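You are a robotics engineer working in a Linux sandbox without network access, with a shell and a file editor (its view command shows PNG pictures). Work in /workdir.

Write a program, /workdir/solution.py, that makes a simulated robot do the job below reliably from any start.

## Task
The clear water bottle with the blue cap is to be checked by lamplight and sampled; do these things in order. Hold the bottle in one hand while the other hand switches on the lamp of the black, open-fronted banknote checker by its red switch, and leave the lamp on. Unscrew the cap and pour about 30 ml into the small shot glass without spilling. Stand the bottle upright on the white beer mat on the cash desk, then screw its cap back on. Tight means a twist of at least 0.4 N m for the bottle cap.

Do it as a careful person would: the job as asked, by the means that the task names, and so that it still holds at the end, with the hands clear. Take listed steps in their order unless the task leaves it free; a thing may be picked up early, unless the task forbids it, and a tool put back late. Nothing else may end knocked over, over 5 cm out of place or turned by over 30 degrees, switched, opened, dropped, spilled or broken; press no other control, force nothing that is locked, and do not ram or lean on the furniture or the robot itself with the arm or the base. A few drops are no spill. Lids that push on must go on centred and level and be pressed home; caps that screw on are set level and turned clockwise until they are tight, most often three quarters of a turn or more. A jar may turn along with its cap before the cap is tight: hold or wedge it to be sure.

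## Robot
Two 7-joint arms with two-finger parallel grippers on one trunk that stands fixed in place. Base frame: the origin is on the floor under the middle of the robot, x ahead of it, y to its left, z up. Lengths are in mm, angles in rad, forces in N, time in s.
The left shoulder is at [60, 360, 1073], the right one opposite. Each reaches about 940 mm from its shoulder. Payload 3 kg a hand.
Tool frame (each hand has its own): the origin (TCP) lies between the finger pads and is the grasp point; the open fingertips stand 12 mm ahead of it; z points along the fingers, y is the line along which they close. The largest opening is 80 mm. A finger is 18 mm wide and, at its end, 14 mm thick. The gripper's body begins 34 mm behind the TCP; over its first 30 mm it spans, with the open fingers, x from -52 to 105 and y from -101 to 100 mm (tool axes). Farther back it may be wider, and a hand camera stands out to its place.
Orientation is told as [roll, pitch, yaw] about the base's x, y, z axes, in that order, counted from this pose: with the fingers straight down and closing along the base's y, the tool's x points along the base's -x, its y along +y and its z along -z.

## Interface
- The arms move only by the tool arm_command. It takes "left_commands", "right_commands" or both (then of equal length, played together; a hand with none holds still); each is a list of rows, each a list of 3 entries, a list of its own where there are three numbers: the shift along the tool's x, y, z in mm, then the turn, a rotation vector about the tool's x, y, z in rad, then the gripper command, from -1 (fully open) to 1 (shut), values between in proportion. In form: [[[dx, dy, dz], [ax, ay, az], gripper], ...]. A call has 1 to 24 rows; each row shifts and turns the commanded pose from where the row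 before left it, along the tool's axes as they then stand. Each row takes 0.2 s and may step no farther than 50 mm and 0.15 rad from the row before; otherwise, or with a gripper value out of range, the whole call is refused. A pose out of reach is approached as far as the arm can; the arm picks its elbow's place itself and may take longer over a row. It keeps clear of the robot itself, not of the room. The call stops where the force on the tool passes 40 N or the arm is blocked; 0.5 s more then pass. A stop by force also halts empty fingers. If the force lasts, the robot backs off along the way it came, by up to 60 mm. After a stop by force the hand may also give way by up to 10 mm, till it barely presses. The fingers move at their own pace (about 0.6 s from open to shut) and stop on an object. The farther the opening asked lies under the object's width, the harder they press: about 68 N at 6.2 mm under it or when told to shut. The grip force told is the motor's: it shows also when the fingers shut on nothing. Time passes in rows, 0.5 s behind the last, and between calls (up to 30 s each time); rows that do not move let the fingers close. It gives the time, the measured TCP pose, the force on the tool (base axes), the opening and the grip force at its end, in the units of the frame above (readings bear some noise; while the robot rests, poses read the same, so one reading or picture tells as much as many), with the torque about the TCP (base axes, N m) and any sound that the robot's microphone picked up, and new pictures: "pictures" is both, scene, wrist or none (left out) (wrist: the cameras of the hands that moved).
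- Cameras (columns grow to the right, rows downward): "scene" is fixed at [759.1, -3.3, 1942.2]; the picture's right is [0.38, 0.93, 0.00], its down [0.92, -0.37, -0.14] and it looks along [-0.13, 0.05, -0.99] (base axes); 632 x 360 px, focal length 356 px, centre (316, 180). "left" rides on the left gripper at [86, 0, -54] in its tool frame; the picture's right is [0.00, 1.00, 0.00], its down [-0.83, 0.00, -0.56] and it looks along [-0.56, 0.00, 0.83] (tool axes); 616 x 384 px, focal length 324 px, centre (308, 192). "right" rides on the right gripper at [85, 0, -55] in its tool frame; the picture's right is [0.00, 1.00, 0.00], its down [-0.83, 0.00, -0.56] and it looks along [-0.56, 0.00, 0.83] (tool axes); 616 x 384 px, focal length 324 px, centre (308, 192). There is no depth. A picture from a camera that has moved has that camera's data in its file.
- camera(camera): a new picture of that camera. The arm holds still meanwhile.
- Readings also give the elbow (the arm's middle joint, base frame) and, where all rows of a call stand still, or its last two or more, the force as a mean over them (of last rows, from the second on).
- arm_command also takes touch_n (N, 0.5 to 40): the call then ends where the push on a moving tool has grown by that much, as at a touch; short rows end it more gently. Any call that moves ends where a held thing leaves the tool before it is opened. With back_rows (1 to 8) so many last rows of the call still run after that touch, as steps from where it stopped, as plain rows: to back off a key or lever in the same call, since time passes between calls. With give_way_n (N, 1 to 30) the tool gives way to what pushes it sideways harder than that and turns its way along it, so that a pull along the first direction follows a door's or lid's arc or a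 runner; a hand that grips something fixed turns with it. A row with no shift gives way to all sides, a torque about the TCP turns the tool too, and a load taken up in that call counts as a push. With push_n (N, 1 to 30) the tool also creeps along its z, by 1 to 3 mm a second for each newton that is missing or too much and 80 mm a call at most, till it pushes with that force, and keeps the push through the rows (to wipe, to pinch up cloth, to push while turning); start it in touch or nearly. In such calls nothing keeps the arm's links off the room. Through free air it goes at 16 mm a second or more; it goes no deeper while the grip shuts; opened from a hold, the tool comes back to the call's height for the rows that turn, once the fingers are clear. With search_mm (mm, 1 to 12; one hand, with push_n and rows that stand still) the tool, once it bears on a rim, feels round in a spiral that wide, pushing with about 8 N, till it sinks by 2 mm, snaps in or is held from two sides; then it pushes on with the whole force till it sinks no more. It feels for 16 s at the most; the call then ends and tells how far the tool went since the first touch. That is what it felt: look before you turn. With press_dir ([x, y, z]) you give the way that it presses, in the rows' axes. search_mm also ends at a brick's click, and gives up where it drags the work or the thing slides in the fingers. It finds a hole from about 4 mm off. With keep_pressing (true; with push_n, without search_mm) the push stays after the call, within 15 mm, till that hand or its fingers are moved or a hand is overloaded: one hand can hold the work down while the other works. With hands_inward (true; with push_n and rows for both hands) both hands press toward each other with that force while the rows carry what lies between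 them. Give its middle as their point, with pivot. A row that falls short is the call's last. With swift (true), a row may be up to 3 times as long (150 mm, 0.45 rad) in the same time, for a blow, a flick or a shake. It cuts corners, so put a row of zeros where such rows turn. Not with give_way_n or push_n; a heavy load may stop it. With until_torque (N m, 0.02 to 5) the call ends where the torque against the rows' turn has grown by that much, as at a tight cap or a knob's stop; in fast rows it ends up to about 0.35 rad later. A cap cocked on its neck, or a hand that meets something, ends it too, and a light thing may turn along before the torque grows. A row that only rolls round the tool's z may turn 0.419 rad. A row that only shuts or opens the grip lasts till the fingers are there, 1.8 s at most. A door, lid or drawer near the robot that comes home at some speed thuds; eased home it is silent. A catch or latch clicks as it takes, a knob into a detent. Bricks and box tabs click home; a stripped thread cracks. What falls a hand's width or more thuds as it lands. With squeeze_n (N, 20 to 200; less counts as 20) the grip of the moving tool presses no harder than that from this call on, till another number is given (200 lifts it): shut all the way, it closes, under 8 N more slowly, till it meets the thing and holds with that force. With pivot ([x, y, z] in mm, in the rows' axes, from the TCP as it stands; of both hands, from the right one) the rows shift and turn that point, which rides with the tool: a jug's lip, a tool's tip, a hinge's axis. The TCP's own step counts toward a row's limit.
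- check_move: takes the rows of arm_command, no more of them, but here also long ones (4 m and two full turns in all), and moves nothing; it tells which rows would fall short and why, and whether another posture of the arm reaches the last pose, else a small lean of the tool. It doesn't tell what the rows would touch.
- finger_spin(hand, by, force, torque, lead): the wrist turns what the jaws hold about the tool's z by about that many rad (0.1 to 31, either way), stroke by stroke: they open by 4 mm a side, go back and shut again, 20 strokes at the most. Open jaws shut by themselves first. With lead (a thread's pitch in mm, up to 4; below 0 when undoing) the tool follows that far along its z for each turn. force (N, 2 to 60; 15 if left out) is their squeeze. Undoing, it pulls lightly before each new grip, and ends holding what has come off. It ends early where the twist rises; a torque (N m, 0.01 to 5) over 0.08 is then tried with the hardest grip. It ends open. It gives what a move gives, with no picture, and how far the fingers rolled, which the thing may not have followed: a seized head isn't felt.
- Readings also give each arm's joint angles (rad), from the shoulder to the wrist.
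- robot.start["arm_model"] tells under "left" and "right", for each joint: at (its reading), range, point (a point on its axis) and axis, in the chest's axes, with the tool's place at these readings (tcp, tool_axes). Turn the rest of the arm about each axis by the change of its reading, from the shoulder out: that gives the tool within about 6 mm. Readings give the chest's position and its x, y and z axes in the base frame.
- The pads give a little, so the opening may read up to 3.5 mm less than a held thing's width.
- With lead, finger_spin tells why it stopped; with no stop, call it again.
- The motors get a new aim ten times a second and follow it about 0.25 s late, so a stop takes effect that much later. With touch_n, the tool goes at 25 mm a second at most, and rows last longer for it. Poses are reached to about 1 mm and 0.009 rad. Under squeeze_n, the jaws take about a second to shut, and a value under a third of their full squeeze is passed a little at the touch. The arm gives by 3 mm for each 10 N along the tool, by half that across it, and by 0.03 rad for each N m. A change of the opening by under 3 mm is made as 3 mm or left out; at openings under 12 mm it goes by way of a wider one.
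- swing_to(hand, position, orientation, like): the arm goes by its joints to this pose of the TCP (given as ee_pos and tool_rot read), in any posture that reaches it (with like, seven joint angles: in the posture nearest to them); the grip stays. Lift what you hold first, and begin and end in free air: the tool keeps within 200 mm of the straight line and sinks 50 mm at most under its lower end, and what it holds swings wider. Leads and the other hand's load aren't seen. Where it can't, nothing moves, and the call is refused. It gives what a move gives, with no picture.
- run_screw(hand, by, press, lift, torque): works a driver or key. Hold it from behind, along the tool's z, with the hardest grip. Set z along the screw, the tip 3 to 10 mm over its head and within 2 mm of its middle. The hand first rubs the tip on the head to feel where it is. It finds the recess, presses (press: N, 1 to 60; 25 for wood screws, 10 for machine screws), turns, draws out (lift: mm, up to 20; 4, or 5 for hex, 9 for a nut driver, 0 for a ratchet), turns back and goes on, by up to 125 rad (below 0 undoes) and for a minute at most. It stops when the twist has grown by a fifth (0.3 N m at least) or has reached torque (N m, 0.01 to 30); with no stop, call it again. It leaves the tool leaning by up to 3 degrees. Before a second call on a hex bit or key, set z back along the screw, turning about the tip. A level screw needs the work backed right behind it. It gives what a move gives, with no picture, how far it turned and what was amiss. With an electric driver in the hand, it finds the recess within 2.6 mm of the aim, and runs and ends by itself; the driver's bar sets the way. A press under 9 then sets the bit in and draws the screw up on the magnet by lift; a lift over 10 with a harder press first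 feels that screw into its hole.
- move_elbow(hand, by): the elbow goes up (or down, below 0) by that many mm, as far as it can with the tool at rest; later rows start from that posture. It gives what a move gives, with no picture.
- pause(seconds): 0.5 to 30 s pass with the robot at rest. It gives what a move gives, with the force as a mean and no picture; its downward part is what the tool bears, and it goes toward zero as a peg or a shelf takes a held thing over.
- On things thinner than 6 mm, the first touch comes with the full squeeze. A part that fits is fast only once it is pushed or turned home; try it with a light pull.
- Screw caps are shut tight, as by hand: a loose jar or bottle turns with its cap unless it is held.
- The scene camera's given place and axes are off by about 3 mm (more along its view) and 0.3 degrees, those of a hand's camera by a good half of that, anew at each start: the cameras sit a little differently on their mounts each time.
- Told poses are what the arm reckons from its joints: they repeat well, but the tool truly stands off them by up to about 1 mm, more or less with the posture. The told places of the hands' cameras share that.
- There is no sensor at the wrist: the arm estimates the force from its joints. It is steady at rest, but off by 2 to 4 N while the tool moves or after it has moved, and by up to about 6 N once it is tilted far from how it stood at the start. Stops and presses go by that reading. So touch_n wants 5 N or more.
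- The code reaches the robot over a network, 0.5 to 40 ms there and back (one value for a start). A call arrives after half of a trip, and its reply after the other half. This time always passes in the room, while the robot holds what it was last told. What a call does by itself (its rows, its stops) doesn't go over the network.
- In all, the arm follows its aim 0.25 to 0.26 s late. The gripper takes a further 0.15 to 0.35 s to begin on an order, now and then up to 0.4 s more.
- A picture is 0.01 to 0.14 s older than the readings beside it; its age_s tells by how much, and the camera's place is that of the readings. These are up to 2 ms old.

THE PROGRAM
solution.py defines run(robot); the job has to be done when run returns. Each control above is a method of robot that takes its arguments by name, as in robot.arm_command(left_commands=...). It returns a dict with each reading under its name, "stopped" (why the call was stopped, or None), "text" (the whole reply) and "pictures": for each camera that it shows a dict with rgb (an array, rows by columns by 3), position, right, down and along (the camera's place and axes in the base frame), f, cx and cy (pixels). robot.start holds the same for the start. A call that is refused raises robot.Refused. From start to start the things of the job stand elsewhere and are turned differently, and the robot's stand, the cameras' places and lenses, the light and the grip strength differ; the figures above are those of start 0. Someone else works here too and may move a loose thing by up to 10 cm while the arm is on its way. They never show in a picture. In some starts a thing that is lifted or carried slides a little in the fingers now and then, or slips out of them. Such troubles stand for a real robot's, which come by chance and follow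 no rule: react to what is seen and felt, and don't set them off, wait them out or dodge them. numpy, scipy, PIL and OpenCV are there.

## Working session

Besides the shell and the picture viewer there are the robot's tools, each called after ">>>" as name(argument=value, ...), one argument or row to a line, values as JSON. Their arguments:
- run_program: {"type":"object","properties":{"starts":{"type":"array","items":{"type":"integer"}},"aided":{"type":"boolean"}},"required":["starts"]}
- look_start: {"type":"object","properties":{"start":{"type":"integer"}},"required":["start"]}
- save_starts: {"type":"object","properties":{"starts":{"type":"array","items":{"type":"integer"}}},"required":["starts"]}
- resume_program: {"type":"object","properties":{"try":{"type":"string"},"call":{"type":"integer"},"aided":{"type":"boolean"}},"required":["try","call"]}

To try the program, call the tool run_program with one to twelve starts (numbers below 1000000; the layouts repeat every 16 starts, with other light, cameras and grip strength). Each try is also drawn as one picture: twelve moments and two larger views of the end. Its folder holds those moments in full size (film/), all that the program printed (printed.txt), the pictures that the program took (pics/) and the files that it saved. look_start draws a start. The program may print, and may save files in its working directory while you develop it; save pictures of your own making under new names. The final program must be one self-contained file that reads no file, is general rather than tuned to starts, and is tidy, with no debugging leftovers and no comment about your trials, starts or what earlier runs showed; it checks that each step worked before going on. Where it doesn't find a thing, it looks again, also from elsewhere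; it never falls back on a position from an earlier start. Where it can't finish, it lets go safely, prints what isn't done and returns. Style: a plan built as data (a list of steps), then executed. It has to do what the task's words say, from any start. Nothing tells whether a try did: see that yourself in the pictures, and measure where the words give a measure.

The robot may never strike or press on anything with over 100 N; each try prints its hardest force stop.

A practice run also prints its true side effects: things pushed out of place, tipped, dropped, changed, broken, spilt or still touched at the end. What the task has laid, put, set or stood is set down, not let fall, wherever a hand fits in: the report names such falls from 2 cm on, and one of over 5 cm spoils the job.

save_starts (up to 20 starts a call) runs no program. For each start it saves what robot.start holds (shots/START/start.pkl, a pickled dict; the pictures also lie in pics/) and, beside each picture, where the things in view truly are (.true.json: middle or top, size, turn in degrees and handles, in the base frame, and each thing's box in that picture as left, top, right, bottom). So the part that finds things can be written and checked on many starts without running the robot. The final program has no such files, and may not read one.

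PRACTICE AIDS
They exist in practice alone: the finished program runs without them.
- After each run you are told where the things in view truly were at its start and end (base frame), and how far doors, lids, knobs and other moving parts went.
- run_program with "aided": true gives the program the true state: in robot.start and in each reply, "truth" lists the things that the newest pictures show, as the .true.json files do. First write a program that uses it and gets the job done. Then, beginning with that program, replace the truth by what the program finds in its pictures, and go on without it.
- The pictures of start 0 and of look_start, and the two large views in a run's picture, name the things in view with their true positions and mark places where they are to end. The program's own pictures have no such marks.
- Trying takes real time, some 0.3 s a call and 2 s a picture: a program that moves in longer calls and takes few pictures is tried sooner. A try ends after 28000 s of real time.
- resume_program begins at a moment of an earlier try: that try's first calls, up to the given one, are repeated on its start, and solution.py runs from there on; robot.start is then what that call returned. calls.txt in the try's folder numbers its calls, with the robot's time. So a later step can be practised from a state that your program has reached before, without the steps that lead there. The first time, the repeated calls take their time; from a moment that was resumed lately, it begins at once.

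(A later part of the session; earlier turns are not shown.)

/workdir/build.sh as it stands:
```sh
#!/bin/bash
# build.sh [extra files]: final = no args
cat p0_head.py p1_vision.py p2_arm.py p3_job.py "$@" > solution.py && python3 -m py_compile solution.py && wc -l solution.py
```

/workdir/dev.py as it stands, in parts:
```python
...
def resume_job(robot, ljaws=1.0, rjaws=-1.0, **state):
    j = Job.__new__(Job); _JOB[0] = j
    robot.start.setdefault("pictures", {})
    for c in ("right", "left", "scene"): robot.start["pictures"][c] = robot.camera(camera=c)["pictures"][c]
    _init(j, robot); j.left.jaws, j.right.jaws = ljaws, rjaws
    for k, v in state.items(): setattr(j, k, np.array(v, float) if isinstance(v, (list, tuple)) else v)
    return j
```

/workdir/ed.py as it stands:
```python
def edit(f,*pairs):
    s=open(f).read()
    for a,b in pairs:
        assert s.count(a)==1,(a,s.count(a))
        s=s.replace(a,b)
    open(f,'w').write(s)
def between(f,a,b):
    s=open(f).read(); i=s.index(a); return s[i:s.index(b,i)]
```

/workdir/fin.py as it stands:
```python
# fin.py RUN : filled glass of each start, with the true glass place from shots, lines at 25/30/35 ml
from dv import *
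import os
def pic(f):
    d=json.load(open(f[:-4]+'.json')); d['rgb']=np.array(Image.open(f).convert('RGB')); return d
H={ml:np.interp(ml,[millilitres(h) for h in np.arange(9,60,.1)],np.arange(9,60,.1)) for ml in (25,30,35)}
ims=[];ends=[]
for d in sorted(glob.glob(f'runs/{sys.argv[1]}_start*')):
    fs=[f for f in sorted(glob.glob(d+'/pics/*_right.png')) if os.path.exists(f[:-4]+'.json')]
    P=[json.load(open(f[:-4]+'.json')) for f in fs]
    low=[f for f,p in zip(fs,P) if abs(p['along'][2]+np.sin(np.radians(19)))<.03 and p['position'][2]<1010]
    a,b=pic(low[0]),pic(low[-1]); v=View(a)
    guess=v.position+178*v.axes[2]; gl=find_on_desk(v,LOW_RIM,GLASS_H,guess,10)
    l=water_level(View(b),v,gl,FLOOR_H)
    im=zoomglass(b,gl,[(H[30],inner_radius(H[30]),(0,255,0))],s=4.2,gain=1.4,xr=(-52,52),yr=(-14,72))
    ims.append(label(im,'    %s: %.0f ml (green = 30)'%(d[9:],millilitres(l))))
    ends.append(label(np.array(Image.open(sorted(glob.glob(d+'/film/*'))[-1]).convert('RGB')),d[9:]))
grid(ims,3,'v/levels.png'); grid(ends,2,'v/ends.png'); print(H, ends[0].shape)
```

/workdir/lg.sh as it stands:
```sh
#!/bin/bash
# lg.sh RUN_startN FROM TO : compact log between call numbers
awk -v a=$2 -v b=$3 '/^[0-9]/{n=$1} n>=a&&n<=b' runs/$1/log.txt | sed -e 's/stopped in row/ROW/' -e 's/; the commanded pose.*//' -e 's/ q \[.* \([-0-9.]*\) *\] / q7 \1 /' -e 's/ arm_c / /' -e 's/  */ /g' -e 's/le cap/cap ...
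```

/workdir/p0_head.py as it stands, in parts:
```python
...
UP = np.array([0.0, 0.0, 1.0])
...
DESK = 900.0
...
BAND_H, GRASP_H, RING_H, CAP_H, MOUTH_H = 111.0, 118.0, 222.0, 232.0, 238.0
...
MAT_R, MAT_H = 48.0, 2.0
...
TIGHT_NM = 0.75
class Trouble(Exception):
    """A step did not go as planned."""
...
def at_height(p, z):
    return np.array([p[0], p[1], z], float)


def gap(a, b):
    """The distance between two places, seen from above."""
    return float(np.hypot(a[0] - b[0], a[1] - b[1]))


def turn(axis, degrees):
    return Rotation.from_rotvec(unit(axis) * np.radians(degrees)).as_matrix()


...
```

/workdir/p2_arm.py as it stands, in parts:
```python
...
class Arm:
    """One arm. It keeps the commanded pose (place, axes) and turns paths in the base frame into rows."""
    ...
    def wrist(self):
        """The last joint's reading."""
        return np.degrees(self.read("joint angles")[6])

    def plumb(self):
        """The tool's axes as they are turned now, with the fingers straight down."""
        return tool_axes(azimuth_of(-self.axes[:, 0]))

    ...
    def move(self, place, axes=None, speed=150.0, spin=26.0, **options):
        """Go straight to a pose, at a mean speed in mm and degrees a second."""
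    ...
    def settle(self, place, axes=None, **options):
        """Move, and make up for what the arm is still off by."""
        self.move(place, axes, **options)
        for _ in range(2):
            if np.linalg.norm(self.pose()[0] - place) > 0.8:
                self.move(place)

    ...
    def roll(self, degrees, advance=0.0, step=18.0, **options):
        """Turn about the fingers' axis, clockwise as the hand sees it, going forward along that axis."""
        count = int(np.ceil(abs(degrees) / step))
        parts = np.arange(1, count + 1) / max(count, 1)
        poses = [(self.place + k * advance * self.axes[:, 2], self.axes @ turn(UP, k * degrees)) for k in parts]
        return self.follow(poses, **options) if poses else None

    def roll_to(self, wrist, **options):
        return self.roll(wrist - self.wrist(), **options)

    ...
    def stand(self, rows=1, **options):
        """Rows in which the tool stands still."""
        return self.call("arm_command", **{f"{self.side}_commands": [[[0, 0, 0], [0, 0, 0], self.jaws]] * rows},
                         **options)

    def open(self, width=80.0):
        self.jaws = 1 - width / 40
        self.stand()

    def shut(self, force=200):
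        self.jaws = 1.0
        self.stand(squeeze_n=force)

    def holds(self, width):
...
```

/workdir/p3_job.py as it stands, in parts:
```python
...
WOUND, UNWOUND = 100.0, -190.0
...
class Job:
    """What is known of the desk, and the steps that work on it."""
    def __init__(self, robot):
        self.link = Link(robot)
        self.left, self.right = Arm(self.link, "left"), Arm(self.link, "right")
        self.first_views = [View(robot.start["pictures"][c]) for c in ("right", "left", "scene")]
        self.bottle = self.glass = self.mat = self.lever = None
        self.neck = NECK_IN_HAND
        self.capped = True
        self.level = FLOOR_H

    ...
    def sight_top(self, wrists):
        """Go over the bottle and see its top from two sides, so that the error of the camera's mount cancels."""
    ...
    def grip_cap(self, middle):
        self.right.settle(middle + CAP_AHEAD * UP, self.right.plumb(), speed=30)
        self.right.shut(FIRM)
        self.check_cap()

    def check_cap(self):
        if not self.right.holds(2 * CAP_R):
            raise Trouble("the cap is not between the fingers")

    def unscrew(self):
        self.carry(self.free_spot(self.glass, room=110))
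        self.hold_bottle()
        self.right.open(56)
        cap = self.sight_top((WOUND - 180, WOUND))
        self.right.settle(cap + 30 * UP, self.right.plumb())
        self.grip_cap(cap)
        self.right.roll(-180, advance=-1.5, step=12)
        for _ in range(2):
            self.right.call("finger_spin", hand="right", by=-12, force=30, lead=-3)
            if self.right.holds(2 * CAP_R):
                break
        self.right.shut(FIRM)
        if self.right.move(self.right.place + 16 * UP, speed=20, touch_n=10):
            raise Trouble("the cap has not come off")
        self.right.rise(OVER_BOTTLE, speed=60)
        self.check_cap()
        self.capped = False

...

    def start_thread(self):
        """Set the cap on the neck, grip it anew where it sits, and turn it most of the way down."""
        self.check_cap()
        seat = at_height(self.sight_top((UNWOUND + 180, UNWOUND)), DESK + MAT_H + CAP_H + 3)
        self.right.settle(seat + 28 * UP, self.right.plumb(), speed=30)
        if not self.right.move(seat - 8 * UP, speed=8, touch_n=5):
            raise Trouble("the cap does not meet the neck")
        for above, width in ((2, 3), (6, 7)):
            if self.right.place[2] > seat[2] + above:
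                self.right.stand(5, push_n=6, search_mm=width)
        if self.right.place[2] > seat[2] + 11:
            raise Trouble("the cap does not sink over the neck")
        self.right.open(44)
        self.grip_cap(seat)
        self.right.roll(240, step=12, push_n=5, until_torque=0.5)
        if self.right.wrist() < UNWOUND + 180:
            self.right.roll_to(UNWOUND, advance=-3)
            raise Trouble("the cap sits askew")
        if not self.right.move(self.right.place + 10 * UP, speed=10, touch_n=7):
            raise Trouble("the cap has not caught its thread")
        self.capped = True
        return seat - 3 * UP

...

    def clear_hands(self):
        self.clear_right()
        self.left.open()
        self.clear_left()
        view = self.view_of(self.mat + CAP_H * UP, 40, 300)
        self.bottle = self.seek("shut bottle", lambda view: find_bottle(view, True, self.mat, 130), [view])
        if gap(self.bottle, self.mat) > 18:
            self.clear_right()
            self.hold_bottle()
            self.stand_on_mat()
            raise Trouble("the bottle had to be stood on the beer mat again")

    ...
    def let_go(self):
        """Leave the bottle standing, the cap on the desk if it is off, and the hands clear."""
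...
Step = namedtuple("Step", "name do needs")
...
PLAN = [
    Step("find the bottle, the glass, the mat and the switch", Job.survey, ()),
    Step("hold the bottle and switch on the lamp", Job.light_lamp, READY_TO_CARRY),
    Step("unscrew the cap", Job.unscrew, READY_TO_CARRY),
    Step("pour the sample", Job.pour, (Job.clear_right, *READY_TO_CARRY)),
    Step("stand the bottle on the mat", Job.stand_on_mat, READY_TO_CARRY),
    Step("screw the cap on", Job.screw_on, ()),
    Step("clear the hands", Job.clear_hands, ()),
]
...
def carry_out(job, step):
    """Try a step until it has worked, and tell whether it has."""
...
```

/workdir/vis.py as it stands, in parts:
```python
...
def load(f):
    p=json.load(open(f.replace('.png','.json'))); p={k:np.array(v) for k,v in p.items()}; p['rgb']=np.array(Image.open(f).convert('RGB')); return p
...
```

```bash
cd /workdir && grep -h "set_down" runs/019*/log.txt runs/022*/log.txt runs/030*/log.txt runs/033*/log.txt | grep -o "l \[[^]]*\].*stopped in row [0-9]*" | sed -e 's/F .*stopped in/ /' -e 's/  */ /g' | awk '{print $(NF-2),$NF}' | tr '\n' ';' | head -c 900; echo
python3 - <<'E'
from ed import *
old=between('p3_job.py','    def start_thread(self):','    def clear_hands(self):')
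new='''    # ---- the cap again

    def sight_seat(self):
        self.seat = at_height(self.sight_top((UNWOUND + 180, UNWOUND)), DESK + MAT_H + CAP_H + 2)

    def seat_cap(self):
        """Set the cap level on the neck, feel round if it rests on the rim, and let go of it."""
        self.check_cap()
        self.sight_seat()
        self.right.settle(self.seat + 29 * UP, self.right.plumb(), speed=30)
        if not self.right.move(self.seat - 17 * UP, speed=8, touch_n=5):
            raise Trouble("the cap does not meet the neck")
        for above, width in ((3, 3), (7, 7)):
            if self.right.place[2] > self.seat[2] + above:
                self.right.stand(5, push_n=6, search_mm=width)
        if self.right.place[2] > self.seat[2] + 12:
            raise Trouble("the cap does not sink over the neck")
        self.capped = True

    def take_cap(self, wrist):
        """Grip the seated cap anew, with the last joint at a given reading."""
        self.right.open(44)
        if gap(self.right.place, self.seat) > 20:
            self.sight_seat()
        self.right.roll_to(wrist, roughly=True)
        self.grip_cap(self.seat)

    def start_thread(self):
        """A cap that has caught its thread runs freely for over half a turn."""
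        self.take_cap(UNWOUND)
        self.right.roll(240, step=12, push_n=5, until_torque=0.5)
        if self.right.wrist() < UNWOUND + 180:
            self.right.roll_to(UNWOUND, roughly=True)
            raise Trouble("the cap sits askew")

    def tighten(self):
        """The cap is tight when a fresh stroke meets the torque almost at once."""
        for _ in range(5):
            self.take_cap(WOUND - 100)
            if self.right.roll(100, step=5, until_torque=TIGHT_NM) and self.right.wrist() < WOUND - 80:
                return
        raise Trouble("the cap does not get tight")

'''
edit('p3_job.py',(old,new),
("self.bottle = self.glass = self.mat = self.lever = None","self.bottle = self.glass = self.mat = self.lever = self.seat = None"),
('''    Step("screw the cap on", Job.screw_on, ()),
''','''    Step("set the cap on the neck", Job.seat_cap, ()),
    Step("start the cap on its thread", Job.start_thread, ()),
    Step("screw the cap tight", Job.tighten, ()),
'''),
("self.right.move(self.right.place + 16 * UP, speed=20, touch_n=10)","self.right.move(self.right.place + 36 * UP, speed=16, touch_n=10)"),
)
E
sed -n '/def unscrew/,/the sample/p' p3_job.py | head -24; python3 - <<'E'
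import json,glob
print(json.load(open('/workdir/runs/037_start206/pics/213_right.json')))
E
```

```text
1019.8] 14;1018.6] 3;] 16;1019.9] 15;1032.9] 9;1020.5] 15;1042.7] 7;1021.1] 14;1032.7] 10;1020.1] 14;1018.5] 14;] 13;1021.3] 14;1021.2] 16;1019.8] 15;1019.8] 14;1020.1] 15;1019.7] 13;1019.8] 15;1018.8] 15;
    def unscrew(self):
        self.carry(self.free_spot(self.glass, room=110))
        self.hold_bottle()
        self.right.open(56)
        cap = self.sight_top((WOUND - 180, WOUND))
        self.right.settle(cap + 30 * UP, self.right.plumb())
        self.grip_cap(cap)
        self.right.roll(-180, advance=-1.5, step=12)
        for _ in range(2):
            self.right.call("finger_spin", hand="right", by=-12, force=30, lead=-3)
            if self.right.holds(2 * CAP_R):
                break
        self.right.shut(FIRM)
        if self.right.move(self.right.place + 36 * UP, speed=16, touch_n=10):
            raise Trouble("the cap has not come off")
        self.right.rise(OVER_BOTTLE, speed=60)
        self.check_cap()
        self.capped = False

    # ---- the sample
{'position': [313.1, -142.8, 1146.4], 'right': [0.122, 0.9925, -0.0008], 'down': [0.6435, -0.0785, 0.7615], 'along': [0.7557, -0.0934, -0.6482], 'f': 323.7, 'cx': 308.0, 'cy': 192.0, 'age_s': 0.03}
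```

```bash
cd /workdir && python3 - <<'E'
from ed import *
edit('p3_job.py',('"""Set the cap level on the neck, feel round if it rests on the rim, and let go of it."""','"""Set the cap level on the neck, and feel round if it rests on the rim."""'))
E
cat > x8.py <<'E'
_WATCH = True
def rest(j, first, last=99):
    for step in PLAN[first:last]:
        if not carry_out(j, step): j.let_go(); print("Not done", step.name); return
    print("Done")
def run(robot):
    j = resume_job(robot, 1.0, 1.0, bottle=[602, -187, 900.0], glass=[653, -78, 900.0], mat=[603, -178, 900.0], lever=[958.12, -100.37, 1024.5], neck=[104.0, 0.0, 2.5], capped=False, level=44.75)
    roll0 = Arm.roll; fakes = {"start": 1, "tight": 1}
    def roll(self, degrees, *a, **k):
        if degrees == 240 and fakes["start"]: fakes["start"] = 0; return roll0(self, 100, *a, **k)
        if degrees == 100 and k.get("until_torque") and fakes["tight"]: fakes["tight"] = 0; raise Trouble("faked")
        return roll0(self, degrees, *a, **k)
    Arm.roll = roll
    rest(j, 5)
E
./build.sh dev.py x8.py
```

```text
1043 solution.py
```

>>> resume_program(
  try="037_start206",
  call=183,
  aided=true,
)

```text
start 206: the program ran to its end; ended at 335 s after 132 calls; force stops 1, the hardest at 40 N; side effects: none; picture: runs/039_start206/film.png
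truly, at the start (base frame, mm): water bottle middle [579.0, 135.0, 1019.0], turned 110.0 degrees; note checker power switch middle [959.0, -100.0, 1021.0], turned to -25.0 degrees (shut -25.0, open 25.0); shot glass middle [653.0, -78.0, 930.0], turned 168.0 degrees; beer mat middle [603.0, -178.0, 901.0], turned -154.0 degrees; bottle cap middle [579.0, 135.0, 1132.0], turned 110.0 degrees; till coffee key middle [800.0, -420.0, 1085.0], slid to -0.0 (shut 0.0, open 3.0); till soda key middle [800.0, -475.0, 1085.0], slid to -0.0 (shut 0.0, open 3.0); till half key middle [860.0, -420.0, 1085.0], slid to -0.0 (shut 0.0, open 3.0); till waffle key middle [800.0, -530.0, 1085.0], slid to -0.0 (shut 0.0, open 3.0); card terminal OK key middle [717.0, -259.0, 939.0], slid to -0.0 (shut 0.0, open 3.0); till pint key middle [860.0, -475.0, 1085.0], slid to -0.0 (shut 0.0, open 3.0); card terminal 0 key middle [717.0, -230.0, 939.0], slid to -0.0 (shut 0.0, open 3.0); card terminal 9 key middle [744.0, -259.0, 939.0], slid to -0.0 (shut 0.0, open 3.0); card terminal clear key middle [717.0, -201.0, 939.0], slid to -0.0 (shut 0.0, open 3.0); two-unit coin middle [720.0, -410.0, 933.0], turned -48.0 degrees; card terminal 8 key middle [744.0, -230.0, 939.0], slid to -0.0 (shut 0.0, open 3.0)
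truly, at the end (base frame, mm): water bottle middle [593.0, -185.0, 1021.0], turned 73.0 degrees; note checker power switch middle [959.0, -100.0, 1033.0], turned to 24.9 degrees (shut -25.0, open 25.0); shot glass middle [653.0, -78.0, 930.0], turned 168.0 degrees; beer mat middle [603.0, -178.0, 901.0], turned -154.0 degrees; bottle cap middle [593.0, -185.0, 1134.0], turned 68.0 degrees; card terminal clear key middle [717.0, -201.0, 939.0], slid to -0.0 (shut 0.0, open 3.0); card terminal 7 key middle [744.0, -201.0, 939.0], slid to -0.0 (shut 0.0, open 3.0); card terminal 0 key middle [717.0, -230.0, 939.0], slid to -0.0 (shut 0.0, open 3.0); card terminal 8 key middle [744.0, -230.0, 939.0], slid to -0.0 (shut 0.0, open 3.0); payment card middle [610.0, -270.0, 900.0], turned -90.0 degrees; card terminal 4 key middle [771.0, -201.0, 939.0], slid to -0.0 (shut 0.0, open 3.0); card terminal OK key middle [717.0, -259.0, 939.0], slid to -0.0 (shut 0.0, open 3.0); card terminal 5 key middle [771.0, -230.0, 939.0], slid to -0.0 (shut 0.0, open 3.0); card terminal 9 key middle [744.0, -259.0, 939.0], slid to -0.0 (shut 0.0, open 3.0); card terminal 1 key middle [798.0, -201.0, 939.0], slid to -0.0 (shut 0.0, open 3.0)
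truly, parts that move: note checker power switch turns from -25 (shut) to 25 (open) degrees: -25 at the start, -25 to 24.9 on the way, 24.9 at the end; till coffee key slides from 0 (shut) to 3 (open) mm: -0 at the start, -0 to -0 on the way, -0 at the end; till soda key slides from 0 (shut) to 3 (open) mm: -0 at the start, -0 to -0 on the way, -0 at the end; till half key slides from 0 (shut) to 3 (open) mm: -0 at the start, -0 to -0 on the way, -0 at the end; till waffle key slides from 0 (shut) to 3 (open) mm: -0 at the start, -0 to -0 on the way, -0 at the end; card terminal OK key slides from 0 (shut) to 3 (open) mm: -0 at the start, -0 to -0 on the way, -0 at the end; till pint key slides from 0 (shut) to 3 (open) mm: -0 at the start, -0 to -0 on the way, -0 at the end; card terminal 0 key slides from 0 (shut) to 3 (open) mm: -0 at the start, -0 to -0 on the way, -0 at the end
start the cap on its thread: the cap sits askew
screw the cap tight: faked
Done
```

```bash
cd /workdir && ./lg.sh 039_start206 9 44 400 | sed -e 's/\[.stops so far[^,]*, the hardest at 40 N.[],]//' -e 's/in hand \[[^]]*\]//g' -e 's/the force on the tool//' | cut -c1-300 | grep -v "find\|meeting" | head -24; ./lg.sh 039_start206 88 140 400 | sed -e 's/\[.stops so far[^,]*, the hardest at 40 N.[],]//' -e 's/ cap \[[^]]*\]//' | cut -c1-260 | grep -v "find\|meeting" | head -30
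```

```text
10 seat_cap:839/sight_seat:834/sight_top:671 look right | true bottle [ 601 -187 1021] tilt 0 yaw 81  cap [ 601 -187 1187] tilt 0 yaw 0 
11 t242.1 seat_cap:840 r [ 600.9 -187.4 1165.1] F [-1.6 1.1 -1.7] Tz 0.12 w 67.3 31.2 q7 -3.3  | true bottle [ 601 -188 1021] tilt 0 yaw 81  cap [ 601 -188 1169] tilt 0 yaw 1 
13 t245.7 seat_cap:841 r [ 601.1 -187.1 1142.6] F [-0.9 2. -0.5] Tz 0.21 w 67.3 31.2 q7 -3.3  | true bottle [ 601 -188 1021] tilt 0 yaw 81  cap [ 601 -187 1147] tilt 0 yaw 1 
15 t248.1 seat_cap:841 r [ 601.4 -187.2 1133.4] F [ 0. 1.9 -2.6] Tz 0.13 w 67.3 31.2 q7 -3.3 ["ROW 9 (right hand):  changed by as much as was asked | true bottle [ 601 -188 1021] tilt 0 yaw 81  cap [ 601 -188 1137] tilt 0 yaw 1 
17 t249.3 start_thread:860/take_cap:852 r [ 601.4 -187.1 1133.4] F [ 0.1 1.9 -2.9] Tz 0.16 w 67.3 44.2 q7 -3.3  | true bottle [ 601 -188 1021] tilt 0 yaw 81  cap [ 601 -188 1137] tilt 0 yaw 1 
19 t250.1 start_thread:860/take_cap:855 r [ 601.4 -187.1 1133.4] F [ 0.1 1.9 -3. ] Tz 0.14 w 67.3 44.2 q7 -3.3  | true bottle [ 601 -188 1021] tilt 0 yaw 81  cap [ 601 -188 1137] tilt 0 yaw 1 
21 t251 start_thread:860/take_cap:856/grip_cap:686 r [ 601.6 -187.1 1134.2] F [ 0.6 1. -2.6] Tz 0.01 w 67.3 44.2 q7 -3.3  | true bottle [ 601 -188 1021] tilt 0 yaw 81  cap [ 601 -188 1137] tilt 0 yaw 1 
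23 t252 start_thread:860/take_cap:856/grip_cap:686 r [ 601.6 -186.9 1135.3] F [-1.5 1.7 -2.4] Tz 0 w 67.3 44.2 q7 -3.3  | true bottle [ 601 -188 1021] tilt 0 yaw 81  cap [ 601 -188 1137] tilt 0 yaw 1 
25 t253.7 start_thread:860/take_cap:856/grip_cap:687 r [ 601.2 -187.3 1135.4] F [-1.2 1.7 -2.8] Tz 0.03 w 67.3 31.2 q7 -3.3  | true bottle [ 601 -188 1021] tilt 0 yaw 81  cap [ 601 -188 1137] tilt 0 yaw 1 
27 t256.1 start_thread:861 r [ 601. -187.7 1134.4] F [-2.2 1.2 2.4] Tz 0.07 w 67.3 31.2 q7 -1.6  | true bottle [ 601 -188 1021] tilt 0 yaw 81  cap [ 601 -188 1136] tilt 0 yaw -100 
29 t257.8 start_thread:863 r [ 601.3 -187.1 1135.3] F [-1.5 0.4 5.2] Tz 0.1 w 67.3 31.2 q7 -3.3  | true bottle [ 601 -188 1021] tilt 0 yaw 81  cap [ 601 -187 1137] tilt 0 yaw 1 
31 t259.4 recover:890/clear_right:617 r [ 601.3 -187.3 1135.3] F [-0.5 -0.7 -2.4] Tz 0.12 w 67.3 56.3 q7 -3.3  | true bottle [ 601 -188 1021] tilt 0 yaw 81  cap [ 601 -187 1137] tilt 0 yaw 1 
33 t261 recover:890/clear_right:620 r [ 600.9 -187.7 1210.5] F [-1.4 1.1 -1.5] Tz 0.11 w 67.3 56.3 q7 -3.3  | true bottle [ 601 -188 1021] tilt 0 yaw 81  cap [ 601 -187 1137] tilt 0 yaw 1 
35 t263.8 recover:890/clear_right:622 r [ 601.6 -187.8 1210.7] F [-1.3 1.3 -2.1] Tz 0.3 w 67.3 56.3 q7  | true bottle [ 601 -188 1021] tilt 0 yaw 81  cap [ 601 -187 1137] tilt 0 yaw 1 
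37 t265.4 recover:890/clear_right:623 r [ 480. -199.6 1279.7] F [-0.3 1.7 -2.2] Tz 0.01 w 67.3 56.3 q7 -0.2  | true bottle [ 601 -188 1021] tilt 0 yaw 81  cap [ 601 -187 1137] tilt 0 yaw 1 
39 t266.2 recover:890/clear_right:624 swing r [ 480.2 -199.5 1279.7] F [-0.4 0.2 -1.6] Tz 0.01 w 67.3 56.3 q7 -0.2  | true bottle [ 601 -188 1021] tilt 0 yaw 81  cap [ 601 -187 1137] tilt 0 yaw 1 
41 t267.4 start_thread:860/take_cap:852 r [ 480.2 -199.6 1279.7] F [-0.4 0.2 -1.6] Tz 0.02 w 67.3 44.2 q7 -0.2  | true bottle [ 601 -188 1021] tilt 0 yaw 81  cap [ 601 -187 1137] tilt 0 yaw 1 
43 t269.1 start_thread:860/take_cap:854/sight_seat:834/sight_top:667 r [ 601.2 -188.1 1192.9] F [-1.1 -0.1 -2.8] Tz 0.16 w 67.3 44.2 q7 -0.2  | true bottle [ 601 -187 1021] tilt 0 yaw 81  cap [ 601 -187 1137] tilt 0 yaw 1 


88 t304.1 tighten:869/take_cap:854/sight_seat:834/sight_top:670 r [ 601.4 -186.4 1199.8] F [-2.6 2.2 -2.3] Tz 0.32 w 67.3 44.2 q7 -3.3  | true bottle [ 601 -188 1021] tilt 0 yaw 81 in hand [3.6 0.4 3.6] tilt 0 yaw 121 
90 tighten:869/take_cap:854/sight_seat:834/sight_top:671 look right | true bottle [ 601 -188 1021] tilt 0 yaw 81 in hand [3.6 0.4 3.6] tilt 0 yaw 121 
91 t307 tighten:869/take_cap:855 r [ 601.3 -186.6 1199.7] F [ 0.2 1.4 -1.9] Tz 0.05 w 67.3 44.2 q7  | true bottle [ 601 -188 1021] tilt 0 yaw 81 in hand [3.6 0.4 3.5] tilt 0 yaw 121 
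93 t309.8 tighten:869/take_cap:856/grip_cap:686 r [ 602.3 -187. 1135. ] F [-0.7 2.6 0. ] Tz 0.46 w 67.3 44.2 q7  | true bottle [ 601 -188 1021] tilt 0 yaw 81 in hand [3.6 0.4 3.5] tilt 0 yaw 121 in hand [ 1.5 -0.6 -0. ]
95 t310.8 tighten:869/take_cap:856/grip_cap:686 r [ 601.3 -187.7 1135. ] F [-1.8 2.5 -0.1] Tz 0.39 w 67.3 44.2 q7  | true bottle [ 601 -188 1021] tilt 0 yaw 81 in hand [3.6 0.4 3.5] tilt 0 yaw 121 in hand [ 0.4 -0.2 -0. ]
97 t312.4 tighten:869/take_cap:856/grip_cap:687 r [ 601.3 -187.5 1134.9] F [-1.3 2.7 -0.3] Tz 0.37 w 67.3 31.2 q7  | true bottle [ 601 -188 1021] tilt 0 yaw 81 in hand [3.6 0.3 3.5] tilt 0 yaw 121 in hand [ 0.4 -0.4 -0.1]
99 t315.3 tighten:870 r [ 600.9 -187.6 1134.4] F [-2.2 2.3 -0.7] Tz 0.35 w 67.1 31.2 q7 0.8 ['ROW 11 (right hand): the torque grew by the amount asked | true bottle [ 601 -188 1021] tilt 0 yaw 78 in hand [ 3.6 -0.2 3.7] tilt 0 yaw 73 in hand [-0.3 -0.3 0.4]
101 t316.4 tighten:869/take_cap:852 r [ 600.9 -187.6 1134.4] F [-2. 2.2 -0.7] Tz 0.23 w 67.1 44.2 q7 0.8  | true bottle [ 601 -188 1021] tilt 0 yaw 78 in hand [ 3.6 -0.3 3.7] tilt 0 yaw 74 in hand [-0.3 -0.3 0.4]
103 t317.6 tighten:869/take_cap:855 r [ 601. -187.7 1134.3] F [-0.6 2.5 -1.4] Tz 0.09 w 67.1 44.2 q7  | true bottle [ 601 -188 1021] tilt 0 yaw 78 in hand [ 3.6 -0.3 3.7] tilt 0 yaw 74 in hand [ 0.1 -0.3 0.3]
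105 t318.6 tighten:869/take_cap:856/grip_cap:686 r [ 601. -187.6 1135.5] F [-1.4 2.1 -1.8] Tz 0.13 w 67.1 44.2 q7  | true bottle [ 601 -188 1021] tilt 0 yaw 78 in hand [ 3.6 -0.3 3.7] tilt 0 yaw 74 in hand [ 0.1 -0.4 1.5]
107 t320.2 tighten:869/take_cap:856/grip_cap:687 r [ 601.2 -187.5 1135.3] F [-1.7 1.8 -2.3] Tz 0.18 w 67.1 31.2 q7  | true bottle [ 601 -188 1021] tilt 0 yaw 78 in hand [ 3.6 -0.2 3.7] tilt 0 yaw 74 in hand [ 0.3 -0.4 1.3]
109 t321.2 tighten:870 r [ 600.6 -187.5 1135.3] F [-0.4 2.1 -1.2] Tz -0.22 w 67.1 31.2 q7 0.1 ['ROW 3 (right hand): the torque grew by the amount asked | true bottle [ 600 -188 1021] tilt 0 yaw 77 in hand [ 3.6 -0.3 3.9] tilt 0 yaw 72 in hand [ 0.7 -0.3 1.3]
111 t322.4 clear_hands:875/clear_right:617 r [ 600.8 -187.3 1135.2] F [ 1.4 1.4 -1.8] Tz -0.01 w 67.1 56.3 q7 0.1  'ROW 1 (left hand): the force on the tool passed its limit at 40 N (the readings are from after the stop) | true bottle [ 600 -187 1021] tilt 0 y
113 t323.9 clear_hands:875/clear_right:620 r [ 600.7 -187.8 1215.2] F [-0.7 2.2 -2.3] Tz -0.07 w 67.1 56.3 q7 0.1  | true bottle [ 600 -188 1021] tilt 0 yaw 76 in hand [3.6 0.1 3.8] tilt 0 yaw 72 
115 t324.7 clear_hands:875/clear_right:622 r [ 600.8 -187.8 1214.9] F [-0.5 2.5 -0.8] Tz 0.01 w 67.1 56.3 q7  | true bottle [ 600 -188 1021] tilt 0 yaw 76 in hand [3.6 0.1 3.9] tilt 0 yaw 72 
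117 t326.3 clear_hands:875/clear_right:623 r [ 479.7 -199.7 1279.5] F [-0.5 2.5 -2.8] Tz 0.21 w 67.1 56.3 q7 -0.2  | true bottle [ 600 -188 1021] tilt 0 yaw 76 in hand [ 3.6 -0. 3.7] tilt 0 yaw 72 
119 t327.2 clear_hands:875/clear_right:624 swing r [ 480.1 -200. 1279.5] F [-2.1 1.3 -2.1] Tz 0.24 w 67.1 56.3 q7 -0.2  | true bottle [ 600 -188 1021] tilt 0 yaw 76 in hand [3.6 0.2 3.8] tilt 0 yaw 72 
121 t328.4 clear_hands:876 l [ 599.3 -184.2 1018.4] F [2.8 1. 4.3] Tz -0.3 w 80.1 56.3 q7 0.7 
 !! MOVED water bottle [600.0, -188.0, 1021.0] -> [594.0, -187.0, 1021.0]  | true bottle [ 594 -187 1021] tilt 0 yaw 78 in hand [2.6 5.4 2.7] tilt 0 yaw 74 
123 t330.4 clear_hands:877/clear_left:611 l [ 597.6 -83.8 1017.8] F [4.4 0.4 3.6] Tz -0.48 w 80.1 56.3 q7 0.7 
 !! MOVED water bottle [594.0, -187.0, 1021.0] -> [593.0, -185.0, 1021.0]  | true bottle [ 593 -185 1021] tilt 0 yaw 73 tilt 0 yaw 68 
125 t333.1 clear_hands:877/clear_left:612 l [ 596.8 -83.2 1319.8] F [4.7 1.9 0.4] Tz -0.34 w 80.1 56.3 q7 1.2  | true bottle [ 593 -185 1021] tilt 0 yaw 73 tilt 0 yaw 68 
127 t335.3 clear_hands:878/view_of:474 r [ 471.3 -162.3 1296.9] F [-1.2 1.4 -1.9] Tz 0.07 w 80.1 56.3 q7 0.6  | true bottle [ 593 -185 1021] tilt 0 yaw 73 tilt 0 yaw 68 
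129 clear_hands:878/view_of:475 look right | true bottle [ 593 -185 1021] tilt 0 yaw 73 tilt 0 yaw 68 
```

```bash
cd /workdir && python3 - <<'E'
from ed import *
edit('p2_arm.py',
('''    def open(self, width=80.0):
        self.jaws = 1 - width / 40
        self.stand()

    def shut(self, force=200):
        self.jaws = 1.0
        self.stand(squeeze_n=force)
''','''    def set_jaws(self, jaws, **options):
        """A stop by force halts the fingers too, so the order is then given again."""
        self.jaws = jaws
        if self.stand(**options):
            self.stand(**options)

    def open(self, width=80.0):
        self.set_jaws(1 - width / 40)

    def shut(self, force=200):
        self.set_jaws(1.0, squeeze_n=force)
'''))
E
./build.sh; cp solution.py final_v2.py; grep -n "screw_on\|view.score\|TODO\|start [0-9]" solution.py | head; python3 fin.py 037
```

```text
956 solution.py
{25: np.float64(37.35332475867201), 30: np.float64(41.893230436708315), 35: np.float64(46.18364937194836)} (400, 640, 3)
```

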